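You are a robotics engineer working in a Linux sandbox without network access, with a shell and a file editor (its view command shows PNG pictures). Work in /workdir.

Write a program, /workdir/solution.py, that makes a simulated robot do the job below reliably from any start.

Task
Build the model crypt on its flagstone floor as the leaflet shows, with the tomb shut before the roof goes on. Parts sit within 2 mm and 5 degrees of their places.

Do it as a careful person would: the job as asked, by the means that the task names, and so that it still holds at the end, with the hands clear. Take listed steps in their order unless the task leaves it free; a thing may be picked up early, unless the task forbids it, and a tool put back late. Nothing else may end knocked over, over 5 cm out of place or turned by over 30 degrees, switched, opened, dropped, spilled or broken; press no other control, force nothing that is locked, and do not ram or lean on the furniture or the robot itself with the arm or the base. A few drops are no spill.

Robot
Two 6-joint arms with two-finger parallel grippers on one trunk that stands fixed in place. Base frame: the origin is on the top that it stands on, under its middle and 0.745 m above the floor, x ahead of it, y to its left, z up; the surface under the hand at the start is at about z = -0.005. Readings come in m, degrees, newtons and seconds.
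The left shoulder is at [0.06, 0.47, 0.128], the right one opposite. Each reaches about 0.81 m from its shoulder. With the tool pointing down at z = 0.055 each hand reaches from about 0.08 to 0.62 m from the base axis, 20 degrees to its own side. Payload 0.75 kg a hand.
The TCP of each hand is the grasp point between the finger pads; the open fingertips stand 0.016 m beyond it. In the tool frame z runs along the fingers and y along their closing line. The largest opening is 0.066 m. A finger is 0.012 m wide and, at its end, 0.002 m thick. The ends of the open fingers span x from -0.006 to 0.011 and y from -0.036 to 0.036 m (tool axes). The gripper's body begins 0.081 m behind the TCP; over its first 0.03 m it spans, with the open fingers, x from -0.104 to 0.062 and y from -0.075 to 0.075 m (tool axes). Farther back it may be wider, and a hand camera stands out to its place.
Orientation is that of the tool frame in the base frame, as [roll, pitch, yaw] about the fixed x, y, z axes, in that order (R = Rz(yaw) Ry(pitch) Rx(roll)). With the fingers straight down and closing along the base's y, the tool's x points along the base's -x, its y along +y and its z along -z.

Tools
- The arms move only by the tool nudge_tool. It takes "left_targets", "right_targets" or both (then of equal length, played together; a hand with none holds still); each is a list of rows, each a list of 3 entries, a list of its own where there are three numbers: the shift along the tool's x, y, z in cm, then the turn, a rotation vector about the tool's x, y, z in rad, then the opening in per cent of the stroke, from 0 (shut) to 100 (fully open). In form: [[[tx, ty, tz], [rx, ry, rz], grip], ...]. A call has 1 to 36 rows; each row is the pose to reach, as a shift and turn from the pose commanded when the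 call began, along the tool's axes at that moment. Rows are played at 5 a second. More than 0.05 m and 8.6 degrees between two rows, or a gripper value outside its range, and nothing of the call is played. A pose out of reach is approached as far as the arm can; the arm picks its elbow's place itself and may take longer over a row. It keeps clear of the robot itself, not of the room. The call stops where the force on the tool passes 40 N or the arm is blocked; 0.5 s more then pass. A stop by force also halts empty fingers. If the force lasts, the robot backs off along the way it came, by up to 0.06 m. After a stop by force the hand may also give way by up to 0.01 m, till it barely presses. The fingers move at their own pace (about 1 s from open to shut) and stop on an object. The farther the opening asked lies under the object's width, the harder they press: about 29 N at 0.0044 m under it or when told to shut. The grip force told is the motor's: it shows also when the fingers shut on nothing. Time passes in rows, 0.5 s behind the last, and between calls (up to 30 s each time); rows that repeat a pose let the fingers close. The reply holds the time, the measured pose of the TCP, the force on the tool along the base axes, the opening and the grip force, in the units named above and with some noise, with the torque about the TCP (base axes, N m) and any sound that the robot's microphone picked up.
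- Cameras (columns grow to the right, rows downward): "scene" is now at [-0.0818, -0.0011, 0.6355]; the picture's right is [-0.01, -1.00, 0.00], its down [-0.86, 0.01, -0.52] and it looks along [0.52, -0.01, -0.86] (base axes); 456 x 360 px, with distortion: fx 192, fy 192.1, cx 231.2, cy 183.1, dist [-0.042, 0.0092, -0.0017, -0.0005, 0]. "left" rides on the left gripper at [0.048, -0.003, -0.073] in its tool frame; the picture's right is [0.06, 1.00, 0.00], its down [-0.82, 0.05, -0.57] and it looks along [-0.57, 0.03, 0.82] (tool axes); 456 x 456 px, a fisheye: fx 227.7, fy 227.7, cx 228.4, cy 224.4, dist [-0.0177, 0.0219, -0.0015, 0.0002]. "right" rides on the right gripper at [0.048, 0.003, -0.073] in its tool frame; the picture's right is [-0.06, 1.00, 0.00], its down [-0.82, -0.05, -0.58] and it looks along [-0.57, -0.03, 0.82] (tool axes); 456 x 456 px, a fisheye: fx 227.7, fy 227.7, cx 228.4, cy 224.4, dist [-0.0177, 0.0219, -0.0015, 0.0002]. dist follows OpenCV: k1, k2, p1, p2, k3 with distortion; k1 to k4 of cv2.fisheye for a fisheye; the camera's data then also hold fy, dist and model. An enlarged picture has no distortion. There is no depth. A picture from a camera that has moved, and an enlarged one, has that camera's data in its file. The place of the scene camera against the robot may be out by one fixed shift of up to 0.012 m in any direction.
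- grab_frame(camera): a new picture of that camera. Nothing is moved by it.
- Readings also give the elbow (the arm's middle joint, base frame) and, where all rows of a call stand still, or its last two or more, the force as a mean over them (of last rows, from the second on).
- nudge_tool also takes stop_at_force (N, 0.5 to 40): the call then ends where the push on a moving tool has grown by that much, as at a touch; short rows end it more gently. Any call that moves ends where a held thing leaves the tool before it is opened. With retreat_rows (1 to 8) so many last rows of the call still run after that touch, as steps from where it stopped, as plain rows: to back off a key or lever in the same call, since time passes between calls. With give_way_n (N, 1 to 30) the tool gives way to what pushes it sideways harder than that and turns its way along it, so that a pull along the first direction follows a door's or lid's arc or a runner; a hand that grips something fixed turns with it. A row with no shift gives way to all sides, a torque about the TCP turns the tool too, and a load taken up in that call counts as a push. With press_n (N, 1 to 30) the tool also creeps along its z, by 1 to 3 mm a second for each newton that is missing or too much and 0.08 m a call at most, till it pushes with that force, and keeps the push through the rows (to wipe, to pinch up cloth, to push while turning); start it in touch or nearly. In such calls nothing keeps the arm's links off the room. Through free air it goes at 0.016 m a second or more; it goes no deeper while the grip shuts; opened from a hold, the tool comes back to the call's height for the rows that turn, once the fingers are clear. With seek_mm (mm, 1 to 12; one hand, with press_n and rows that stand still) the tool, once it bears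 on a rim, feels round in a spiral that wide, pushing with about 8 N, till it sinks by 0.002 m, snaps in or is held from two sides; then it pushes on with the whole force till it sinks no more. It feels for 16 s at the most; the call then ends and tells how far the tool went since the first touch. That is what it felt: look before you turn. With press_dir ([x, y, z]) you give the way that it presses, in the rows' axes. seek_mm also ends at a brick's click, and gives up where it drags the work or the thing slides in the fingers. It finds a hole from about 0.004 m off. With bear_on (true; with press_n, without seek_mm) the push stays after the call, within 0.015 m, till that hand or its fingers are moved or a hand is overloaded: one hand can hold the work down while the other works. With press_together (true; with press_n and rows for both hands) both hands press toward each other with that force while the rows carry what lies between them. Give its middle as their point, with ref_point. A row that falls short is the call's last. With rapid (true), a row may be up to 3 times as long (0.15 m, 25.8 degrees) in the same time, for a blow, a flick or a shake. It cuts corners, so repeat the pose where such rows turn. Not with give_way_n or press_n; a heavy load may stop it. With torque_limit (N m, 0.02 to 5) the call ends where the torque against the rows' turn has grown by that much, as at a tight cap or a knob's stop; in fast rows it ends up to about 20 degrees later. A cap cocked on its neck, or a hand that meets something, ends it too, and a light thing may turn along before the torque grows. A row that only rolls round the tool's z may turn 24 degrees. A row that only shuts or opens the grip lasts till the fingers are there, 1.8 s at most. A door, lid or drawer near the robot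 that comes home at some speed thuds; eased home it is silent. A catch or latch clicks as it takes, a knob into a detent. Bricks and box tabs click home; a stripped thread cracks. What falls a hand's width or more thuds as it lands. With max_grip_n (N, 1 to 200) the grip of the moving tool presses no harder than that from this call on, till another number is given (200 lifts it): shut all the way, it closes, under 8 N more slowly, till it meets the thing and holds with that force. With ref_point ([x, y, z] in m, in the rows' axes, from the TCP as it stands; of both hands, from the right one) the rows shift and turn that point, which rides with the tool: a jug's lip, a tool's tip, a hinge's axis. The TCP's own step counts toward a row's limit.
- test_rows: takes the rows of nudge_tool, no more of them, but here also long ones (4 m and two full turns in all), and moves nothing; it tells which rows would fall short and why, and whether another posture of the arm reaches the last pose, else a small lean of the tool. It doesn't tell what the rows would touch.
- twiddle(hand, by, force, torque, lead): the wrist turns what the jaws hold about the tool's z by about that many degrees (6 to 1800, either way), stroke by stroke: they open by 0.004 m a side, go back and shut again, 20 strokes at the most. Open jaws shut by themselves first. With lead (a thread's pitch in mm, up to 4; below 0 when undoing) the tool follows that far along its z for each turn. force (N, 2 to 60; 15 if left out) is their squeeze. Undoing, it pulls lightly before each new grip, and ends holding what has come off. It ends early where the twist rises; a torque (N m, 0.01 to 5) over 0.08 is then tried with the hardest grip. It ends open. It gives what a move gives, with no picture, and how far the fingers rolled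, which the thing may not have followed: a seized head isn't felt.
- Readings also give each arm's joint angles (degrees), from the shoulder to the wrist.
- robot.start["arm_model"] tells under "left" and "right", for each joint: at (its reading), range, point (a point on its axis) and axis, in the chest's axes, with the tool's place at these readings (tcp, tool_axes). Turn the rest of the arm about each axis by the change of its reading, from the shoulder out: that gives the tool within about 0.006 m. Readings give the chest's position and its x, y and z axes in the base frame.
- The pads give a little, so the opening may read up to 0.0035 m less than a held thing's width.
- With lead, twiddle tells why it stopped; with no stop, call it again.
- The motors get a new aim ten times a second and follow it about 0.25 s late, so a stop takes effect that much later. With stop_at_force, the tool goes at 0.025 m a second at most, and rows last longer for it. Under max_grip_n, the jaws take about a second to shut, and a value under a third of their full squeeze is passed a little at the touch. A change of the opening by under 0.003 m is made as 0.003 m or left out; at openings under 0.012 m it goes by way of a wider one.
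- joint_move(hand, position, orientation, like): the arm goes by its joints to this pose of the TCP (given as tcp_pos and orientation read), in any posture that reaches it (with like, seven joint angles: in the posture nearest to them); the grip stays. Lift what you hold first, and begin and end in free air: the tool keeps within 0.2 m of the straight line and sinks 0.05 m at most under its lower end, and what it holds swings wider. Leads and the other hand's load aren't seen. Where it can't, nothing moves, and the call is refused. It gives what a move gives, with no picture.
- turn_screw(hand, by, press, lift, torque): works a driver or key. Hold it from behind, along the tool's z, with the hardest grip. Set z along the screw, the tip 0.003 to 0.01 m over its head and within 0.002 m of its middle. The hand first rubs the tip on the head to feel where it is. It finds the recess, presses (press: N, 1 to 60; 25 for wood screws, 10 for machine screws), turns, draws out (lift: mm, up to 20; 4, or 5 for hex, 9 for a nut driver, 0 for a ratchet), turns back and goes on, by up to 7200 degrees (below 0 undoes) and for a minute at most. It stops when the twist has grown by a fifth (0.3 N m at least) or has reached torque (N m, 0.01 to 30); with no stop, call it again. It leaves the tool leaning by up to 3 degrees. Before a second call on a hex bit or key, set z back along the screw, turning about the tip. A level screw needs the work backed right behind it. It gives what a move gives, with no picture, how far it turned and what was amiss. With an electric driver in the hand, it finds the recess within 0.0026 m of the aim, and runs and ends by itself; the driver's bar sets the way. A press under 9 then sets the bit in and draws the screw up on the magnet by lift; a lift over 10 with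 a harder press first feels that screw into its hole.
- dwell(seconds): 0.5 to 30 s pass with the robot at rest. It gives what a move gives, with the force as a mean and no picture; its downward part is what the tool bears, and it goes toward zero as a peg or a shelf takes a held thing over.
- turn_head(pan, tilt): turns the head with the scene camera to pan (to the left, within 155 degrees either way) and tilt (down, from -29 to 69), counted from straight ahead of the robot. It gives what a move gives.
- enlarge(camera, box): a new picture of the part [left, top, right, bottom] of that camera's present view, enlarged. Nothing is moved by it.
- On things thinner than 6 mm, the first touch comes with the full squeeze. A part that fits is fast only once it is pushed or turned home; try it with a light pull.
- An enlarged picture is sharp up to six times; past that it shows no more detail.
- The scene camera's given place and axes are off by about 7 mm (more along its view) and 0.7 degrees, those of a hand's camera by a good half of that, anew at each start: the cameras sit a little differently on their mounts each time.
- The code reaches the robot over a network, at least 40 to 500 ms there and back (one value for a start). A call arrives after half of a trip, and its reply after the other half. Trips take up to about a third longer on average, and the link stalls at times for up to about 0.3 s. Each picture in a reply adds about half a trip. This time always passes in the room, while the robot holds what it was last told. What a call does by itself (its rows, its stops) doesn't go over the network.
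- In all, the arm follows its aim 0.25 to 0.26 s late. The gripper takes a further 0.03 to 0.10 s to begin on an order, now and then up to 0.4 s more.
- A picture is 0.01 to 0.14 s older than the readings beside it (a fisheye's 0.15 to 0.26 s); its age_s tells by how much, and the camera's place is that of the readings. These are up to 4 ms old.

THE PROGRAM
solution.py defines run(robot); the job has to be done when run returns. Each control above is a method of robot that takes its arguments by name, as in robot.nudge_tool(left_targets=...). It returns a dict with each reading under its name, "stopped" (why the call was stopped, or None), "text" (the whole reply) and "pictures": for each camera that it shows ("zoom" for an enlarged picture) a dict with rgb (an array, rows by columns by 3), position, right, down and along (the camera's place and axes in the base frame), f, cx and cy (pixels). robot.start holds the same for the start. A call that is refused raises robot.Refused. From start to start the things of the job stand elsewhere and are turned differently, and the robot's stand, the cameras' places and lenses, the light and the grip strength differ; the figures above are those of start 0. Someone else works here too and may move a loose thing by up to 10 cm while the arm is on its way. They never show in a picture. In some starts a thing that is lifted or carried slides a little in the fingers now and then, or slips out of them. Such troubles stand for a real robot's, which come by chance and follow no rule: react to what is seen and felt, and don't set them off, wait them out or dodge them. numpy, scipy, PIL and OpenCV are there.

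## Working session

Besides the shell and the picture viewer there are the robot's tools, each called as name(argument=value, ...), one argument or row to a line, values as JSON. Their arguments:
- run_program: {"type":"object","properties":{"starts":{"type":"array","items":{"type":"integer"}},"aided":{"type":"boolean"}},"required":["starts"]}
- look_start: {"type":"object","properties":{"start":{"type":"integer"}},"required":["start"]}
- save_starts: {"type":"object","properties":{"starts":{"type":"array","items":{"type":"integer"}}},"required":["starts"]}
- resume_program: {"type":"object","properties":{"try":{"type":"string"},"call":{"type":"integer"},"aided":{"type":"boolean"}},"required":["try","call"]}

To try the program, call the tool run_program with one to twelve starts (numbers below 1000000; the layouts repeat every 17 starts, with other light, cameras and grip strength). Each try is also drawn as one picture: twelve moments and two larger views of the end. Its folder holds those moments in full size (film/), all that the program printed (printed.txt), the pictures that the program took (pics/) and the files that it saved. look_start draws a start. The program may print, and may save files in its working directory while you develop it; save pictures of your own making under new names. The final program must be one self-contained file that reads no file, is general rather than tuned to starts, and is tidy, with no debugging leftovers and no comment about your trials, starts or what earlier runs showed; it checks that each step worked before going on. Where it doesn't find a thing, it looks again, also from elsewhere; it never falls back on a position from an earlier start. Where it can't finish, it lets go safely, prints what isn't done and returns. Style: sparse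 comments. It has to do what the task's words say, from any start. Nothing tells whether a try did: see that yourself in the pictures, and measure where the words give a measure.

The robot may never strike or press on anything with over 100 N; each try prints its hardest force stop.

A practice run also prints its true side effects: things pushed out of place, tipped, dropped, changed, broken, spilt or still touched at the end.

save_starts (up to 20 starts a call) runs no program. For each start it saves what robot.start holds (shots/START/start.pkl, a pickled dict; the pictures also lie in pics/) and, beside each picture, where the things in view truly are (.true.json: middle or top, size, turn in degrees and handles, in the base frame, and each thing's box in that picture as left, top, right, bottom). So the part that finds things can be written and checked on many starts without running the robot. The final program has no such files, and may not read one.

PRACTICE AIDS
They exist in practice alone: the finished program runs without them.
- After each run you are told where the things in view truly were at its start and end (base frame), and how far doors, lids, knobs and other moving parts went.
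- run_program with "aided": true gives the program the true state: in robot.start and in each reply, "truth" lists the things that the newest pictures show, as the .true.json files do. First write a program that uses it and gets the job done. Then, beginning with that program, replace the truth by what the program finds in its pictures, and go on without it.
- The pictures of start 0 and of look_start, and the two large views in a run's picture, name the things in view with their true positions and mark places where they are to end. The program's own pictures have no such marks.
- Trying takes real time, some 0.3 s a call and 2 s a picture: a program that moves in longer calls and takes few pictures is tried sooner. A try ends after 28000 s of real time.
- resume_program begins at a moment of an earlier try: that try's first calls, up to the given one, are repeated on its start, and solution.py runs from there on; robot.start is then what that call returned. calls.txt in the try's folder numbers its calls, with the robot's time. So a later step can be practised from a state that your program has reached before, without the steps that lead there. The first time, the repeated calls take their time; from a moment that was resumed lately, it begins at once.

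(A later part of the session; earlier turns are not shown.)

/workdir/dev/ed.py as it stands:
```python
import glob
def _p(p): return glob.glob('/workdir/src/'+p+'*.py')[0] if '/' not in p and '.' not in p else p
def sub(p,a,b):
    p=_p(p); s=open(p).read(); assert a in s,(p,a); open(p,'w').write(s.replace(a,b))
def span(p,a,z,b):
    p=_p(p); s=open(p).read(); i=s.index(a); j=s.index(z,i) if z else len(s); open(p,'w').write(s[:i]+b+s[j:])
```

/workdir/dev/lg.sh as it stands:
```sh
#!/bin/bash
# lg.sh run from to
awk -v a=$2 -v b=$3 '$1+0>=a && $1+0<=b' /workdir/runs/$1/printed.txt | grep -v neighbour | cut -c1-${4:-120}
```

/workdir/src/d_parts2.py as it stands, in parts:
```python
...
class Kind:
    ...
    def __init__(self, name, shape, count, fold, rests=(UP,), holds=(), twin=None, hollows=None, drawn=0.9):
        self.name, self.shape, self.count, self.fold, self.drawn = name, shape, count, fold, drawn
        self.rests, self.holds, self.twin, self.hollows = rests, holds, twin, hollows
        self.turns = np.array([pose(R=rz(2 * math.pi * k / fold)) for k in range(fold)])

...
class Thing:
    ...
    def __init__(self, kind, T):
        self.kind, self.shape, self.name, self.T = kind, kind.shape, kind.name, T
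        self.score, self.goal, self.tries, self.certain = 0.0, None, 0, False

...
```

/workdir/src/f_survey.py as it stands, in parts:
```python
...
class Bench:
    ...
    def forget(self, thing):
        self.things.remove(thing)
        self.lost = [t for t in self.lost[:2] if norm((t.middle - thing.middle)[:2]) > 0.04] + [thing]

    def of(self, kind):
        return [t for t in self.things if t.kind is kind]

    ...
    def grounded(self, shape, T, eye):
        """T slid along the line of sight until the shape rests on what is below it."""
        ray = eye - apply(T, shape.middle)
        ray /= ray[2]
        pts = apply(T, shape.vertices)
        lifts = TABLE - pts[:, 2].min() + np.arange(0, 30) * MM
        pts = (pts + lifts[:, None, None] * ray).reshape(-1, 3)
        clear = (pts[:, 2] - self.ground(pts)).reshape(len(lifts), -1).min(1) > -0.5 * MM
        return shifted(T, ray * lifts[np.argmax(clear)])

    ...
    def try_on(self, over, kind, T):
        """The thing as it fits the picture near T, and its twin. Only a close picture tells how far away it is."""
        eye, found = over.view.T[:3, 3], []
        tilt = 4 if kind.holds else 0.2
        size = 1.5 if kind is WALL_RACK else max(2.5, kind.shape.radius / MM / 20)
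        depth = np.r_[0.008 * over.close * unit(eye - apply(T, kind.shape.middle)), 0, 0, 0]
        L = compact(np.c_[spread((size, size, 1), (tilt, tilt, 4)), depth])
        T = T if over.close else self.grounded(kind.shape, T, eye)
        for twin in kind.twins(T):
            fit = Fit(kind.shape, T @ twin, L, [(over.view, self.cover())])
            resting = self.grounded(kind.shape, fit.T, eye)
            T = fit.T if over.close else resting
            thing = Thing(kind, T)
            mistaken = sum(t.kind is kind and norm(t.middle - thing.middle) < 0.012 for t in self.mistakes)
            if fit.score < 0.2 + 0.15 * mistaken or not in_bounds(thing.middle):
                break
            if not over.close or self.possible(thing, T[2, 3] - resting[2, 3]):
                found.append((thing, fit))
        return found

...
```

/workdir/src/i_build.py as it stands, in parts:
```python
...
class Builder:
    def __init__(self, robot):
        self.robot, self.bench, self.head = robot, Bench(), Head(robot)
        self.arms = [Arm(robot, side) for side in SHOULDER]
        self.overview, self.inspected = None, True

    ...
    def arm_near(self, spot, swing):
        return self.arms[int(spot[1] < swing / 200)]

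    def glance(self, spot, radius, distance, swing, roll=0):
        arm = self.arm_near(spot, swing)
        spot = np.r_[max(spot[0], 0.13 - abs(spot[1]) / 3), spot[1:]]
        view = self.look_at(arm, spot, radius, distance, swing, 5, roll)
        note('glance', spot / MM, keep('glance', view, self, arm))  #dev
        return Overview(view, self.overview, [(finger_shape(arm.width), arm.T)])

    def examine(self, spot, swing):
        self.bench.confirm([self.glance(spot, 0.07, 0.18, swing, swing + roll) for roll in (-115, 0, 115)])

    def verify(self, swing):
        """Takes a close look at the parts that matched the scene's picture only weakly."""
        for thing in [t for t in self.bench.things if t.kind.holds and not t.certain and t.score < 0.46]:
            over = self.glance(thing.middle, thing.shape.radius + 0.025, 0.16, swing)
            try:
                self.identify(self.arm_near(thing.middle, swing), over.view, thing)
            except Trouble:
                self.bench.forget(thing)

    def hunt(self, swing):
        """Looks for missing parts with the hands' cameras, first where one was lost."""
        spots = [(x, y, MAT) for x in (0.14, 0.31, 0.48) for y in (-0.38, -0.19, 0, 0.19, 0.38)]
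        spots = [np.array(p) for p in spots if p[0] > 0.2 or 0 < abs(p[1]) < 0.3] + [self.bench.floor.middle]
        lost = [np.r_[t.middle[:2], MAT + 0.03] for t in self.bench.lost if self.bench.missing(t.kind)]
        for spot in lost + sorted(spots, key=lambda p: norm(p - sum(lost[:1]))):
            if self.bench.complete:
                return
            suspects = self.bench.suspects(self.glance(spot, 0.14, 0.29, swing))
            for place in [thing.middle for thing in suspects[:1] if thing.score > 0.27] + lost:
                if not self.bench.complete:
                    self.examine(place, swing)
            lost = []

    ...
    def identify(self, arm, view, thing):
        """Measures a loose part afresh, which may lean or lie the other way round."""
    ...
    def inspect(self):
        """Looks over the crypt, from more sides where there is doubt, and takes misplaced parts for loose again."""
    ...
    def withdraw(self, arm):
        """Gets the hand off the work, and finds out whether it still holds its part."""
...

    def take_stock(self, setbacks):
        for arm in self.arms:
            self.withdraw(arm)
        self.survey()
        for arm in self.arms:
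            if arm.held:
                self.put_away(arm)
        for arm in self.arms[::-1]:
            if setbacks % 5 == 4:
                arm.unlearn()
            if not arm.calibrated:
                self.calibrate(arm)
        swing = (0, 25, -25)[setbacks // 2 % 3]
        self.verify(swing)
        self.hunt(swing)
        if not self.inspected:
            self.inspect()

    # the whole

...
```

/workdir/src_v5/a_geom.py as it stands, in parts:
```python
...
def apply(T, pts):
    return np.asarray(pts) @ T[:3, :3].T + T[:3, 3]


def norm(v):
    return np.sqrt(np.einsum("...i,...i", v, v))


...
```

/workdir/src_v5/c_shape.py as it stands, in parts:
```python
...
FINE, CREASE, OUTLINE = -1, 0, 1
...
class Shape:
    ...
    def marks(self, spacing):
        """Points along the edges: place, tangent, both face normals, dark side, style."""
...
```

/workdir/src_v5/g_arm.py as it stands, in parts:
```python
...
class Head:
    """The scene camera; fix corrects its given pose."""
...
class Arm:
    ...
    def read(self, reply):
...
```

```bash
cd /workdir/dev && python3 - <<'EOF'
from ed import *
sub('f_survey',"""        pts = apply(T, shape.vertices)
        lifts =""","""        marks = shape.marks(0.02)
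        pts = apply(T, np.r_[shape.vertices, marks[marks[:, 15] != FINE, :3]])
        lifts =""")
sub('f_survey',"""            mistaken = sum(t.kind is kind and norm(t.middle - thing.middle) < 0.012 for t in self.mistakes)
            if fit.score < 0.2 + 0.15 * mistaken or""","""            if fit.score < 0.2 + 0.15 * self.mistaken(thing, 0.012) or""")
sub('f_survey',"""    def of(self, kind):""",'''    def mistaken(self, thing, within):
        """How often a thing of this kind was wrongly taken to lie about there."""
        return sum(t.kind is thing.kind and norm(t.middle - thing.middle) < within for t in self.mistakes)

    def of(self, kind):''')
span('i_build',"    def verify(self, swing):","    def hunt(",'''    def verify(self, swing):
        """Takes a close look at parts that matched the scene's picture only weakly, or where that misled before."""
        for thing in [t for t in self.bench.things if t.kind.holds and not t.certain]:
            if self.bench.mistaken(thing, 0.03):
                self.bench.forget(thing)
                self.examine(thing.middle, swing)
            elif thing.score < 0.46:
                over = self.glance(thing.middle, thing.shape.radius + 0.025, 0.16, swing)
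                try:
                    self.identify(self.arm_near(thing.middle, swing), over.view, thing)
                except Trouble:
                    self.bench.forget(thing)

''')
EOF
./lg.sh 038_start122 1700 1825 130
```

```text
1705 recheck floor 0.55 [1.3 -0.3 -1.0 0.0 -0.2 0.0]
1705 survey k234 {} []
1722   crypt 0.51 0.58 700 [-0.1 0.1 -0.7 -0.0 0.0 -0.0]
1722   seated plain wall 0.32 0.32 0.73 [0.6 0.2 0.5] -0.19
1722   seated window wall 0.40 0.40 0.87 [0.2 0.2 0.7] 0.15
1722   seated door wall 0.42 0.42 0.77 [0.6 0.1 0.4] 0.05
1722   seated well 0.62 0.62 0.91 [0.3 0.1 0.1] 0.08
1722   seated tomb 0.00 0.00 0.00 [0.0 0.0 0.0] 0.00
1722   seated pillar 0.51 0.51 0.79 [0.1 0.0 0.9] -0.04
1722   seated pillar 0.56 0.56 0.63 [0.2 0.1 0.6] -0.16
1722   seated pillar 0.38 0.38 0.38 [0.4 0.1 1.4] 0.07
1722   seated pillar 0.44 0.44 0.36 [0.5 0.3 0.9] 0.36
1722   seated pillar 0.56 0.56 0.69 [0.2 0.1 0.5] 0.08
1722   seated pillar 0.44 0.44 0.96 [0.1 0.0 1.3] -0.01
1722   seated lid 0.52 0.52 0.79 [0.1 0.0 0.7] -0.05
1722   seated plain wall 0.64 0.64 0.51 [0.2 0.1 0.8] 0.13
1722   seated window wall 0.37 0.37 0.66 [0.5 0.1 1.0] -0.12
1722   seated barred wall 0.53 0.53 0.57 [0.5 0.2 0.2] -0.17
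1722 INSPECT [] k235
1722 LEG right roof to [-40.0 0.0 56.0] 0.84 [39.8 40.0]
1729 identify roof 0.63 0.64 0.95 [1.1 -0.5 -1.0 -0.1 -0.1 -0.1] k236
1733   down 0 0.68 [-0.0 0.1 0.1 -0.0 -0.1 0.2] [-1.2 0.6 -1.3 0.1 0.4 0.1]
1734   hover 1 [0.7 0.9 -0.4] [-0.2 -0.3 0.2 -0.0 0.0 -0.1]
1736   grip 21.50 [-0.3 0.9 -0.8 -0.2 -0.1 0.1]
1741   crypt 0.43 0.52 700 [-1.1 0.1 0.9 -0.5 0.1 0.6]
1741   side left 0.91 0.55 [0.2 1.2 0.2 0.5 -0.1 -0.6]
1741   hold 0.55 [54.5 54.7 54.8] 0.86 [0.3 0.0 -0.6 -0.2 0.1 0.1] k237 k238
1741   seated pillar 0.00 0.00 0.00 [0.0 0.0 0.0] 0.00
1741   seated pillar 0.00 0.00 0.00 [0.0 0.0 0.0] 0.00
1741   seated pillar 0.00 0.00 0.00 [0.0 0.0 0.0] 0.00
1741   seated pillar 0.00 0.00 0.00 [0.0 0.0 0.0] 0.00
1745   hover 2 [-0.2 -0.5 -1.8] [0.3 0.3 2.1 0.0 -0.1 0.1]
1746   crypt 0.45 0.57 700 [-0.1 0.0 0.0 -0.1 -0.1 0.3]
1746   side left 0.90 0.59 [0.3 1.3 0.0 0.7 0.1 -0.9]
1746   hold 0.53 [52.7 52.5 52.5] 0.85 [-0.0 -0.1 -0.0 0.1 -0.1 0.1] k239 k240
1746   seat 5.72 5.13 [0.5 0.4 5.1 0.6 0.1 -0.4]
1748   lower -1.28 [0.9 0.7 4.9 0.4 -0.3 -0.2]
1748   crypt 0.45 0.59 700 [-0.2 0.1 0.4 0.1 -0.0 0.2]
1748   side left 0.90 0.58 [0.6 1.3 -0.1 0.6 0.1 -1.1]
1748   hold 0.53 [52.5 52.6 52.5] 0.84 [-0.0 -0.1 -0.2 0.2 -0.5 0.1] k241 k242
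1748   seat 5.60 4.81 [1.4 0.7 4.9 0.6 0.3 -0.3]
1751   crypt 0.45 0.55 700 [-0.1 0.1 0.3 0.1 -0.1 0.0]
1751   side left 0.91 0.57 [0.8 1.4 -0.3 0.5 0.1 -1.1]
1751   hold 0.51 [51.1 51.1 51.1] 0.85 [0.0 0.0 -0.0 0.1 -0.0 0.1] k243 k244
1751   seated pillar 0.00 0.00 0.00 [0.0 0.0 0.0] 0.00
1751   seated pillar 0.00 0.00 0.00 [0.0 0.0 0.0] 0.00
1751   seated pillar 0.00 0.00 0.00 [0.0 0.0 0.0] 0.00
1751   seated pillar 0.00 0.00 0.00 [0.0 0.0 0.0] 0.00
1759   hover 5 [0.9 0.6 -0.7] [-0.6 0.9 2.2 0.0 -0.2 0.2]
1760   crypt 0.47 0.62 700 [0.4 -0.1 -0.4 -0.2 -0.1 -0.1]
1760   side left 0.90 0.59 [0.5 1.2 -0.1 0.7 0.3 -1.0]
1760   hold 0.52 [52.5 52.3 52.3] 0.83 [-0.3 -0.1 -0.0 -0.0 -0.6 -0.0] k245 k246
1760   seat 5.77 5.38 [1.2 1.0 5.4 0.1 0.3 0.3]
1762   lower -1.23 [1.2 1.6 5.1 0.5 -0.7 0.1]
1762   crypt 0.45 0.57 700 [-0.2 0.1 0.1 -0.0 -0.1 0.0]
1762   side left 0.90 0.59 [0.8 0.4 -0.6 0.6 0.4 -1.1]
1762   hold 0.52 [52.1 52.0 52.1] 0.83 [-0.1 -0.0 -0.2 0.2 -0.6 0.2] k247 k248
1762   seat 5.92 5.20 [2.1 1.6 5.2 0.7 0.0 0.1]
1765   crypt 0.46 0.57 700 [-0.3 -0.1 0.3 0.0 0.0 0.1]
1765   side left 0.91 0.57 [0.9 1.6 -0.3 0.7 0.2 -1.1]
1765   hold 0.51 [51.1 51.1 51.2] 0.84 [0.0 -0.0 -0.0 0.1 -0.1 0.0] k249 k250
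1765   seated pillar 0.00 0.00 0.00 [0.0 0.0 0.0] 0.00
1765   seated pillar 0.00 0.00 0.00 [0.0 0.0 0.0] 0.00
1765   seated pillar 0.00 0.00 0.00 [0.0 0.0 0.0] 0.00
1765   seated pillar 0.00 0.00 0.00 [0.0 0.0 0.0] 0.00
1774   hover 6 [-0.4 -0.1 -0.6] [1.1 0.5 4.5 0.2 -0.3 0.0]
1776   crypt 0.45 0.58 700 [0.7 -0.1 -0.5 -0.0 -0.0 -0.1]
1776   side left 0.84 0.59 [0.1 1.3 -0.3 0.7 0.3 -1.0]
1776   hold 0.53 [52.9 52.8 52.9] 0.83 [-0.1 -0.0 0.1 -0.1 0.1 -0.1] k251 k252
1776   seat 6.37 5.93 [-0.5 -0.5 5.8 0.1 -0.4 0.1]
1778   crypt 0.43 0.54 700 [-0.5 0.0 -0.1 0.0 0.2 0.0]
1778   side left 0.90 0.57 [0.6 1.8 0.4 0.5 0.1 -1.0]
1778   hold 0.52 [51.6 51.5 51.5] 0.83 [-0.0 0.0 0.0 0.1 -0.1 0.0] k253 k254
1778   seated pillar 0.00 0.00 0.00 [0.0 0.0 0.0] 0.00
1778   seated pillar 0.00 0.00 0.00 [0.0 0.0 0.0] 0.00
1778   seated pillar 0.00 0.00 0.00 [0.0 0.0 0.0] 0.00
1778   seated pillar 0.00 0.00 0.00 [0.0 0.0 0.0] 0.00
1789   hover 7 [-0.2 -0.9 -0.1] [-0.9 1.9 3.9 0.2 -0.3 0.2]
1790   crypt 0.45 0.57 700 [-0.3 0.3 0.1 0.0 0.1 0.0]
1790   side left 0.84 0.58 [0.9 1.2 0.0 0.6 0.1 -1.1]
1790   hold 0.53 [52.8 52.5 52.8] 0.82 [-0.2 -0.1 -0.3 0.1 -0.9 0.1] k255 k256
1790   seat 5.52 5.16 [1.2 1.0 5.2 0.4 0.1 0.1]
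1792   lower -1.48 [1.7 1.6 4.8 0.5 -0.8 0.2]
1792   crypt 0.45 0.57 700 [1.3 -0.7 -1.1 -0.2 -0.2 -0.3]
1792   side left 0.84 0.59 [-0.3 0.8 0.6 0.6 0.3 -0.8]
1792   hold 0.52 [52.3 52.2 52.2] 0.82 [-0.3 -0.1 0.1 0.0 -0.4 0.1] k257 k258
1792   seat 6.98 6.07 [0.7 2.3 6.0 0.7 -0.3 0.5]
1795   crypt 0.44 0.56 700 [-0.3 0.2 0.5 -0.1 -0.1 -0.1]
1795   side left 0.85 0.58 [-0.2 1.4 0.4 0.9 0.3 -0.7]
1795   hold 0.51 [50.6 50.6 50.5] 0.83 [-0.0 -0.0 -0.0 0.0 -0.2 0.0] k259 k260
1795   seated pillar 0.00 0.00 0.00 [0.0 0.0 0.0] 0.00
1795   seated pillar 0.00 0.00 0.00 [0.0 0.0 0.0] 0.00
1795   seated pillar 0.00 0.00 0.00 [0.0 0.0 0.0] 0.00
1795   seated pillar 0.00 0.00 0.00 [0.0 0.0 0.0] 0.00
1802   hover 4 [-0.3 -0.1 -2.5] [0.4 1.1 3.8 0.2 -0.3 0.0]
1803   crypt 0.45 0.56 700 [-0.3 0.2 -0.1 0.2 0.1 0.2]
1803   side left 0.84 0.59 [0.3 1.2 0.4 0.7 0.2 -1.0]
1803   hold 0.51 [51.4 51.4 51.4] 0.81 [-0.1 -0.0 -0.3 -0.0 -0.8 0.0] k261 k262
1803   seat 6.00 5.80 [0.4 0.8 5.8 -0.1 0.1 0.2]
1805   lower -1.00 [1.5 1.5 5.7 0.6 -0.6 -0.1]
1805   crypt 0.44 0.57 700 [1.1 -0.5 -1.3 -0.3 -0.1 -0.7]
1805   side left 0.84 0.55 [-0.7 1.8 1.8 1.0 0.6 -0.4]
1805   hold 0.47 [47.1 47.2 46.7] 0.82 [-0.1 0.1 -0.3 0.3 -0.8 0.2] k263 k264
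1805   seat 8.92 7.63 [0.2 1.7 7.7 1.2 0.3 0.8]
1808   crypt 0.42 0.52 700 [-0.5 -0.0 0.6 0.0 0.1 0.1]
1808   side left 0.85 0.57 [-0.4 1.9 1.2 1.0 0.1 -0.3]
1808   hold 0.50 [50.2 50.5 50.5] 0.83 [-0.2 -0.1 0.3 -0.3 0.3 -0.3] k265 k266
1808   seated pillar 0.00 0.00 0.00 [0.0 0.0 0.0] 0.00
1808   seated pillar 0.00 0.00 0.00 [0.0 0.0 0.0] 0.00
1808   seated pillar 0.00 0.00 0.00 [0.0 0.0 0.0] 0.00
1808   seated pillar 0.00 0.00 0.00 [0.0 0.0 0.0] 0.00
1813   hover 3 [0.1 -0.7 1.0] [0.4 0.6 1.6 0.1 -0.3 0.1]
1814   crypt 0.42 0.54 700 [0.1 0.2 -0.1 0.3 -0.1 0.1]
1814   side left 0.83 0.57 [-0.6 1.7 1.1 0.8 0.3 -0.5]
1814   hold 0.52 [52.4 52.1 52.0] 0.81 [-0.0 0.0 0.0 -0.0 -0.1 -0.1] k267 k268
1814   seat 1.54 0.67 [0.9 -0.1 0.7 -0.7 0.1 -0.3]
1817   lower -3.50 [1.2 1.5 0.2 -0.0 -0.1 -0.1]
1817 INSERTED roof 6
1821   crypt 0.64 0.61 700 [0.2 -0.6 -0.5 0.4 -0.2 -0.0]
1821   seated roof 0.71 0.71 0.74 [1.9 0.3 0.5] 0.05
```

```bash
cd /workdir/runs && for d in 01[89]* 02[0-7]* 03[68]*; do grep -q 'INSERTED roof' $d/printed.txt || continue; echo "$d $(grep 'INSERTED roof' $d/printed.txt | awk '{print $4}' | tr '\n' ' ') roof: $(grep 'seated roof' $d/printed.txt | awk '$6>0.3{print $7}' | tr -d '[' | tr '\n' ' ') bat: $(grep 'seated battlement' $d/printed.txt | awk '$6>0.3{print $7}' | tr -d '[' | tr '\n' ' ') braz: $(grep 'seated brazier' $d/printed.txt | awk '$6>0.3{print $7}' | tr -d '[' | tr '\n' ' ')"; done; cd ../dev; ./lg.sh 038_start122 1821 1842 100 | grep -v 'pillar\|wall'
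```

```text
018_start102 1  roof: 0.1 0.1 0.2 0.2  bat: 0.2 0.6 0.4 0.1  braz: 0.4 1.0 0.7 1.2 
018_start103 1  roof: 0.5 0.5 0.5 0.6 0.4  bat: 0.4 0.5 0.6 0.6  braz: 0.5 0.4 0.6 0.5 
019_start104 1  roof: 0.8 0.8 0.7 0.5  bat: 0.5 1.3 1.0 1.0  braz: 0.9 0.2 0.4 0.5 
019_start105 1  roof: 0.1 0.1 0.1 0.1  bat: 0.3 0.2 0.3 0.3  braz: 0.1 0.5 0.3 0.1 
020_start112 1  roof: 0.8 0.8 0.7 0.3  bat: 1.1 0.3 0.3 0.4  braz: 0.5 0.5 0.4 
020_start115 1  roof: 0.2 0.2 0.2 0.2  bat: 0.7 0.3 0.8 0.3  braz: 0.4 0.7 0.3 
020_start116 1  roof: 1.2 1.2 0.4 0.5  bat: 1.0 1.0 0.2 0.6  braz: 1.0 1.3 1.2 1.4 
023_start106 1  roof: 0.8 0.8 0.6 0.5  bat: 0.8 0.6 0.4 0.5  braz: 1.3 0.6 0.6 0.9 
023_start107 1  roof: 0.6 0.6 0.7 0.1  bat: 0.8 0.8 0.4 0.5  braz: 0.6 1.0 
023_start108 1  roof: 0.2 0.2 0.1 0.2  bat: 0.5 0.5 0.5 0.3  braz: 0.5 0.6 0.4 0.5 
023_start109 1  roof: 1.1 1.0 1.0 0.2  bat: 1.1 1.3 0.1 0.4  braz: 0.2 0.4 0.9 0.7 
023_start114 1  roof: 1.1 0.9 0.5 0.2  bat: 1.2 1.1 0.2 0.6  braz: 0.5 0.5 0.3 1.0 
025_start107 1  roof: 0.3 0.3 0.3 0.3  bat: 0.7 0.3 0.2 0.6  braz: 0.8 0.8 0.3 
025_start110 1  roof: 0.6 0.5 0.3 0.3 0.0  bat: 0.1 0.7 0.2 0.6  braz: 1.1 0.6 0.8 0.9 
025_start111 2  roof: 0.8 0.8 0.5 0.3  bat: 1.1 0.8 0.3 0.3  braz: 0.9 0.1 0.5 0.2 
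025_start113 1  roof: 0.9 0.2 0.1 0.1  bat: 0.2 0.6 0.6 0.1  braz: 0.7 0.7 0.6 0.6 
025_start117 1  roof: 0.2 0.3 0.3 0.2  bat: 0.1 0.4 0.3 0.6  braz: 0.9 0.9 0.4 
025_start118 1  roof: 0.2 0.2 0.2 0.1  bat: 0.5 0.7 0.3 0.5  braz: 0.3 0.8 0.4 0.6 
027_start130 1  roof: 0.7 0.6 0.5 0.7 0.6 0.3  bat: 0.5 1.0 0.7 0.5 0.4 0.3  braz: 0.4 0.5 0.5 0.4 
036_start132 1  roof: 0.8 0.8 0.8 0.8 0.8 0.4  bat: 1.3 0.2 0.7 0.4  braz: 0.3 0.4 0.3 0.2 
036_start134 1  roof: 1.3 1.3 1.3 1.3 1.3 1.3 0.8 0.7  bat: 0.9 0.8 0.9 0.7 0.8 0.7  braz: 0.3 0.3 0.4 0.7 0.3 
038_start121 1  roof: 0.4 0.5 0.4 0.2 0.2  bat: 0.4 0.6 0.4 0.6 0.5 0.7  braz: 0.8 1.2 0.4 
038_start122 6  roof: 1.9 0.7 0.5 0.3 0.2 0.2 0.3 0.2  bat: 0.5 0.1 0.1 0.3 0.1 0.3 0.1 0.2  braz: 0.6 0.6 0.4 0.5 0.6 
038_start125 1  roof: 1.0 0.9 0.5 0.3 0.4 0.4  bat: 1.1 0.4 0.5 0.5 0.3 0.5 0.4  braz: 0.7 0.2 0.1 0.3 
1821   crypt 0.64 0.61 700 [0.2 -0.6 -0.5 0.4 -0.2 -0.0]
1821   seated roof 0.71 0.71 0.74 [1.9 0.3 0.5] 0.05
1828   crypt 0.51 0.58 700 [0.2 0.9 -0.1 0.0 0.1 -0.3]
1828   seated well 0.63 0.63 0.90 [0.4 0.2 0.1] 0.15
1828   seated tomb 0.00 0.00 0.00 [0.0 0.0 0.0] 0.00
1828   seated lid 0.00 0.00 0.00 [0.0 0.0 0.0] 0.00
1828   seated roof 0.60 0.60 0.85 [0.7 0.6 0.3] 0.83
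1828 INSPECT [] k270
1828 LEG right battlement to [-40.0 40.0 62.0] 1.33 [40.3 40.2]
1834 identify battlement 0.59 0.60 1.00 [-0.6 0.8 0.8 0.3 -0.3 0.4] k271
1837   down 0 0.56 [0.0 0.2 -0.2 0.0 -0.3 0.0] [0.8 0.7 -0.4 0.3 -0.1 0.1]
1839   grip 55.10 [0.7 0.8 0.1 0.1 0.3 0.1]
1841 MISHAP battlement [492.3 -257.6 121.8]
```

```bash
cd /workdir/dev && python3 - <<'EOF'
from ed import *
sub('i_build',"""        if not self.inspected:
            self.inspect()

    # the whole""","""        if not self.inspected and (self.bench.complete or setbacks > 2):
            self.inspect()

    # the whole""")
sub('g_arm',"""    def __init__(self, robot):
        robot.turn_head(pan=0, tilt=58)""","""    def __init__(self, robot, pan=0):
        robot.turn_head(pan=pan, tilt=58)""")
sub('i_build',"""    def take_stock(self, setbacks):
        for arm in self.arms:
            self.withdraw(arm)
""","""    def take_stock(self, setbacks):
        \"\"\"Frees the hands and finds everything, from other sides as the setbacks add up.\"\"\"
        swing = (0, 25, -25)[setbacks // 2 % 3]
        for arm in self.arms:
            self.withdraw(arm)
        if setbacks and not self.bench.things:
            self.head = Head(self.robot, swing / 3)
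""")
sub('i_build',"""        swing = (0, 25, -25)[setbacks // 2 % 3]
        self.verify""","""        self.verify""")
EOF
cd ..; grep -n '.\{121,\}' src/[a-i]*.py | grep -v '#dev'; cat > dev/unused.py <<'EOF'
import ast,collections,re,sys
s=open(sys.argv[1]).read(); t=ast.parse(s)
loads=collections.Counter(n.id for n in ast.walk(t) if isinstance(n,ast.Name) and isinstance(n.ctx,ast.Load))+collections.Counter(n.attr for n in ast.walk(t) if isinstance(n,ast.Attribute) and isinstance(n.ctx,ast.Load))
for n in ast.walk(t):
    if isinstance(n,(ast.FunctionDef,ast.ClassDef)) and not loads[n.name] and not n.name.startswith('__'): print('def',n.name)
    if isinstance(n,ast.Attribute) and isinstance(n.ctx,ast.Store) and not loads[n.attr]: print('attr',n.attr)
    if isinstance(n,ast.Name) and isinstance(n.ctx,ast.Store) and not loads[n.id] and n.id!='_': print('name',n.id,n.lineno)
    if isinstance(n,(ast.Import,ast.ImportFrom)):
        for a in n.names:
            if not loads[a.asname or a.name]: print('import',a.name)
    if isinstance(n,ast.FunctionDef):
        L={x.id for x in ast.walk(n) if isinstance(x,ast.Name) and isinstance(x.ctx,ast.Load)}
        for x in [a.arg for a in n.args.args]+[x.id for x in ast.walk(n) if isinstance(x,ast.Name) and isinstance(x.ctx,ast.Store)]:
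            if x not in L and x not in('_','self'): print('local',n.name,x)
        if n.end_lineno-n.lineno>35: print('long',n.name,n.end_lineno-n.lineno)
import builtins
stored={n.id for n in ast.walk(t) if isinstance(n,ast.Name) and isinstance(n.ctx,ast.Store)}|{n.name for n in ast.walk(t) if isinstance(n,(ast.FunctionDef,ast.ClassDef,ast.ExceptHandler))}|{n.arg for n in ast.walk(t) if isinstance(n,ast.arg)}|{a.asname or a.name for n in ast.walk(t) if isinstance(n,(ast.Import,ast.ImportFrom)) for a in n.names}
print('undefined',{n.id for n in ast.walk(t) if isinstance(n,ast.Name)}-stored-set(dir(builtins)))
EOF
cat src/[a-i]*.py | grep -v '#dev' > /tmp/clean.py; python3 dev/unused.py /tmp/clean.py; wc /tmp/clean.py
```

```text
src/d_parts.py:43:    s = Shape().loft(circle(14.8, 0), circle(16.07, 1.5), circle(16.07, 21), circle(15, 22), smooth=True, colour="stone")
src/d_parts.py:67:        s.loft(oblong(3, 2.8, 0, (e * 30.7, 0)), *[oblong(4.2, 5.2, z, (e * 31.3, 0)) for z in (2.5, 54)], colour="stone")
src/d_parts2.py:58:            [(EY, (x, 0, 45), 10) for x in (0, -16, 16)] + [(e * EZ, (x, 0, 27), 54) for x in (0, -14, 14) for e in SIDES],
src/f_survey.py:157:            for yaw in np.arange(0, 360 / (kind.fold if abs(R[2, 2]) > 0.99 else 1), 15 if leaning else 7.5 if kind.hollows else 10)]
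src/f_survey.py:303:        return [pair for kind in filter(self.missing, kinds) for T in guesses(kind) for pair in self.try_on(over, kind, T)]
src/f_survey.py:338:            thing.score = total / (0.25 + sum(f.share for f in fits)) * min(hues + 0.25, 1) * (self.gap(thing) > -3 * MM)
src/f_survey.py:362:        for i, j in zip(*linear_sum_assignment(np.reshape([c[n] for c in costs for n in names], (len(walls), len(names))))):
src/f_survey.py:378:        for T in over.guesses(FLOOR.shape, orientations(FLOOR, False), free if self.things else self.free_pixels(over), 4):
src/f_survey.py:411:            if thing in self.mistakes or fit.share > 0.35 and over.merit(Thing(thing.kind, fit.T), fit, self.cover(thing)) < 0.3:
src/h_plan.py:41:            if kind.shape.distance(apply(G, hand)).min() > 0 and np.all((kind.shape.low < pinched) & (pinched < kind.shape.high)):
src/h_plan.py:122:    cost[fine] += np.interp(base_room(arm, poses[fine], widths[fine]), (0.5 * MM, 3 * MM, 9 * MM), (5, 2, 0), left=np.inf)
src/h_plan.py:135:        cost = np.array([strain(arm, tools, widths) for arm in arms]) + 2.5 * (1 + tools[:, 2, 2]) ** 2 + 2 * np.abs(tools[:, 2, 1])
src/i_build.py:238:        hidden = edges.weight * covered(view.T[:3, 3], apply(floor, edges.marks[:, :3]), [(thing.shape, thing.T, -2 * MM)])
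src/i_build.py:329:        if tier > max(planned_tier, 1) or norm(change[3:]) > 10 * DEG or not np.isfinite(strain(arm, T[None], widths)[0]):
src/i_build.py:535:            self.bench.failures.append(((leg.end if leg.arm.held else leg.start) @ leg.G, 4 if leg.arm.halt == SHORT else 0.7))
def run
long __init__ 58
long guesses 42
long pick 42
undefined set()
  2337  14778 114551 /tmp/clean.py
```

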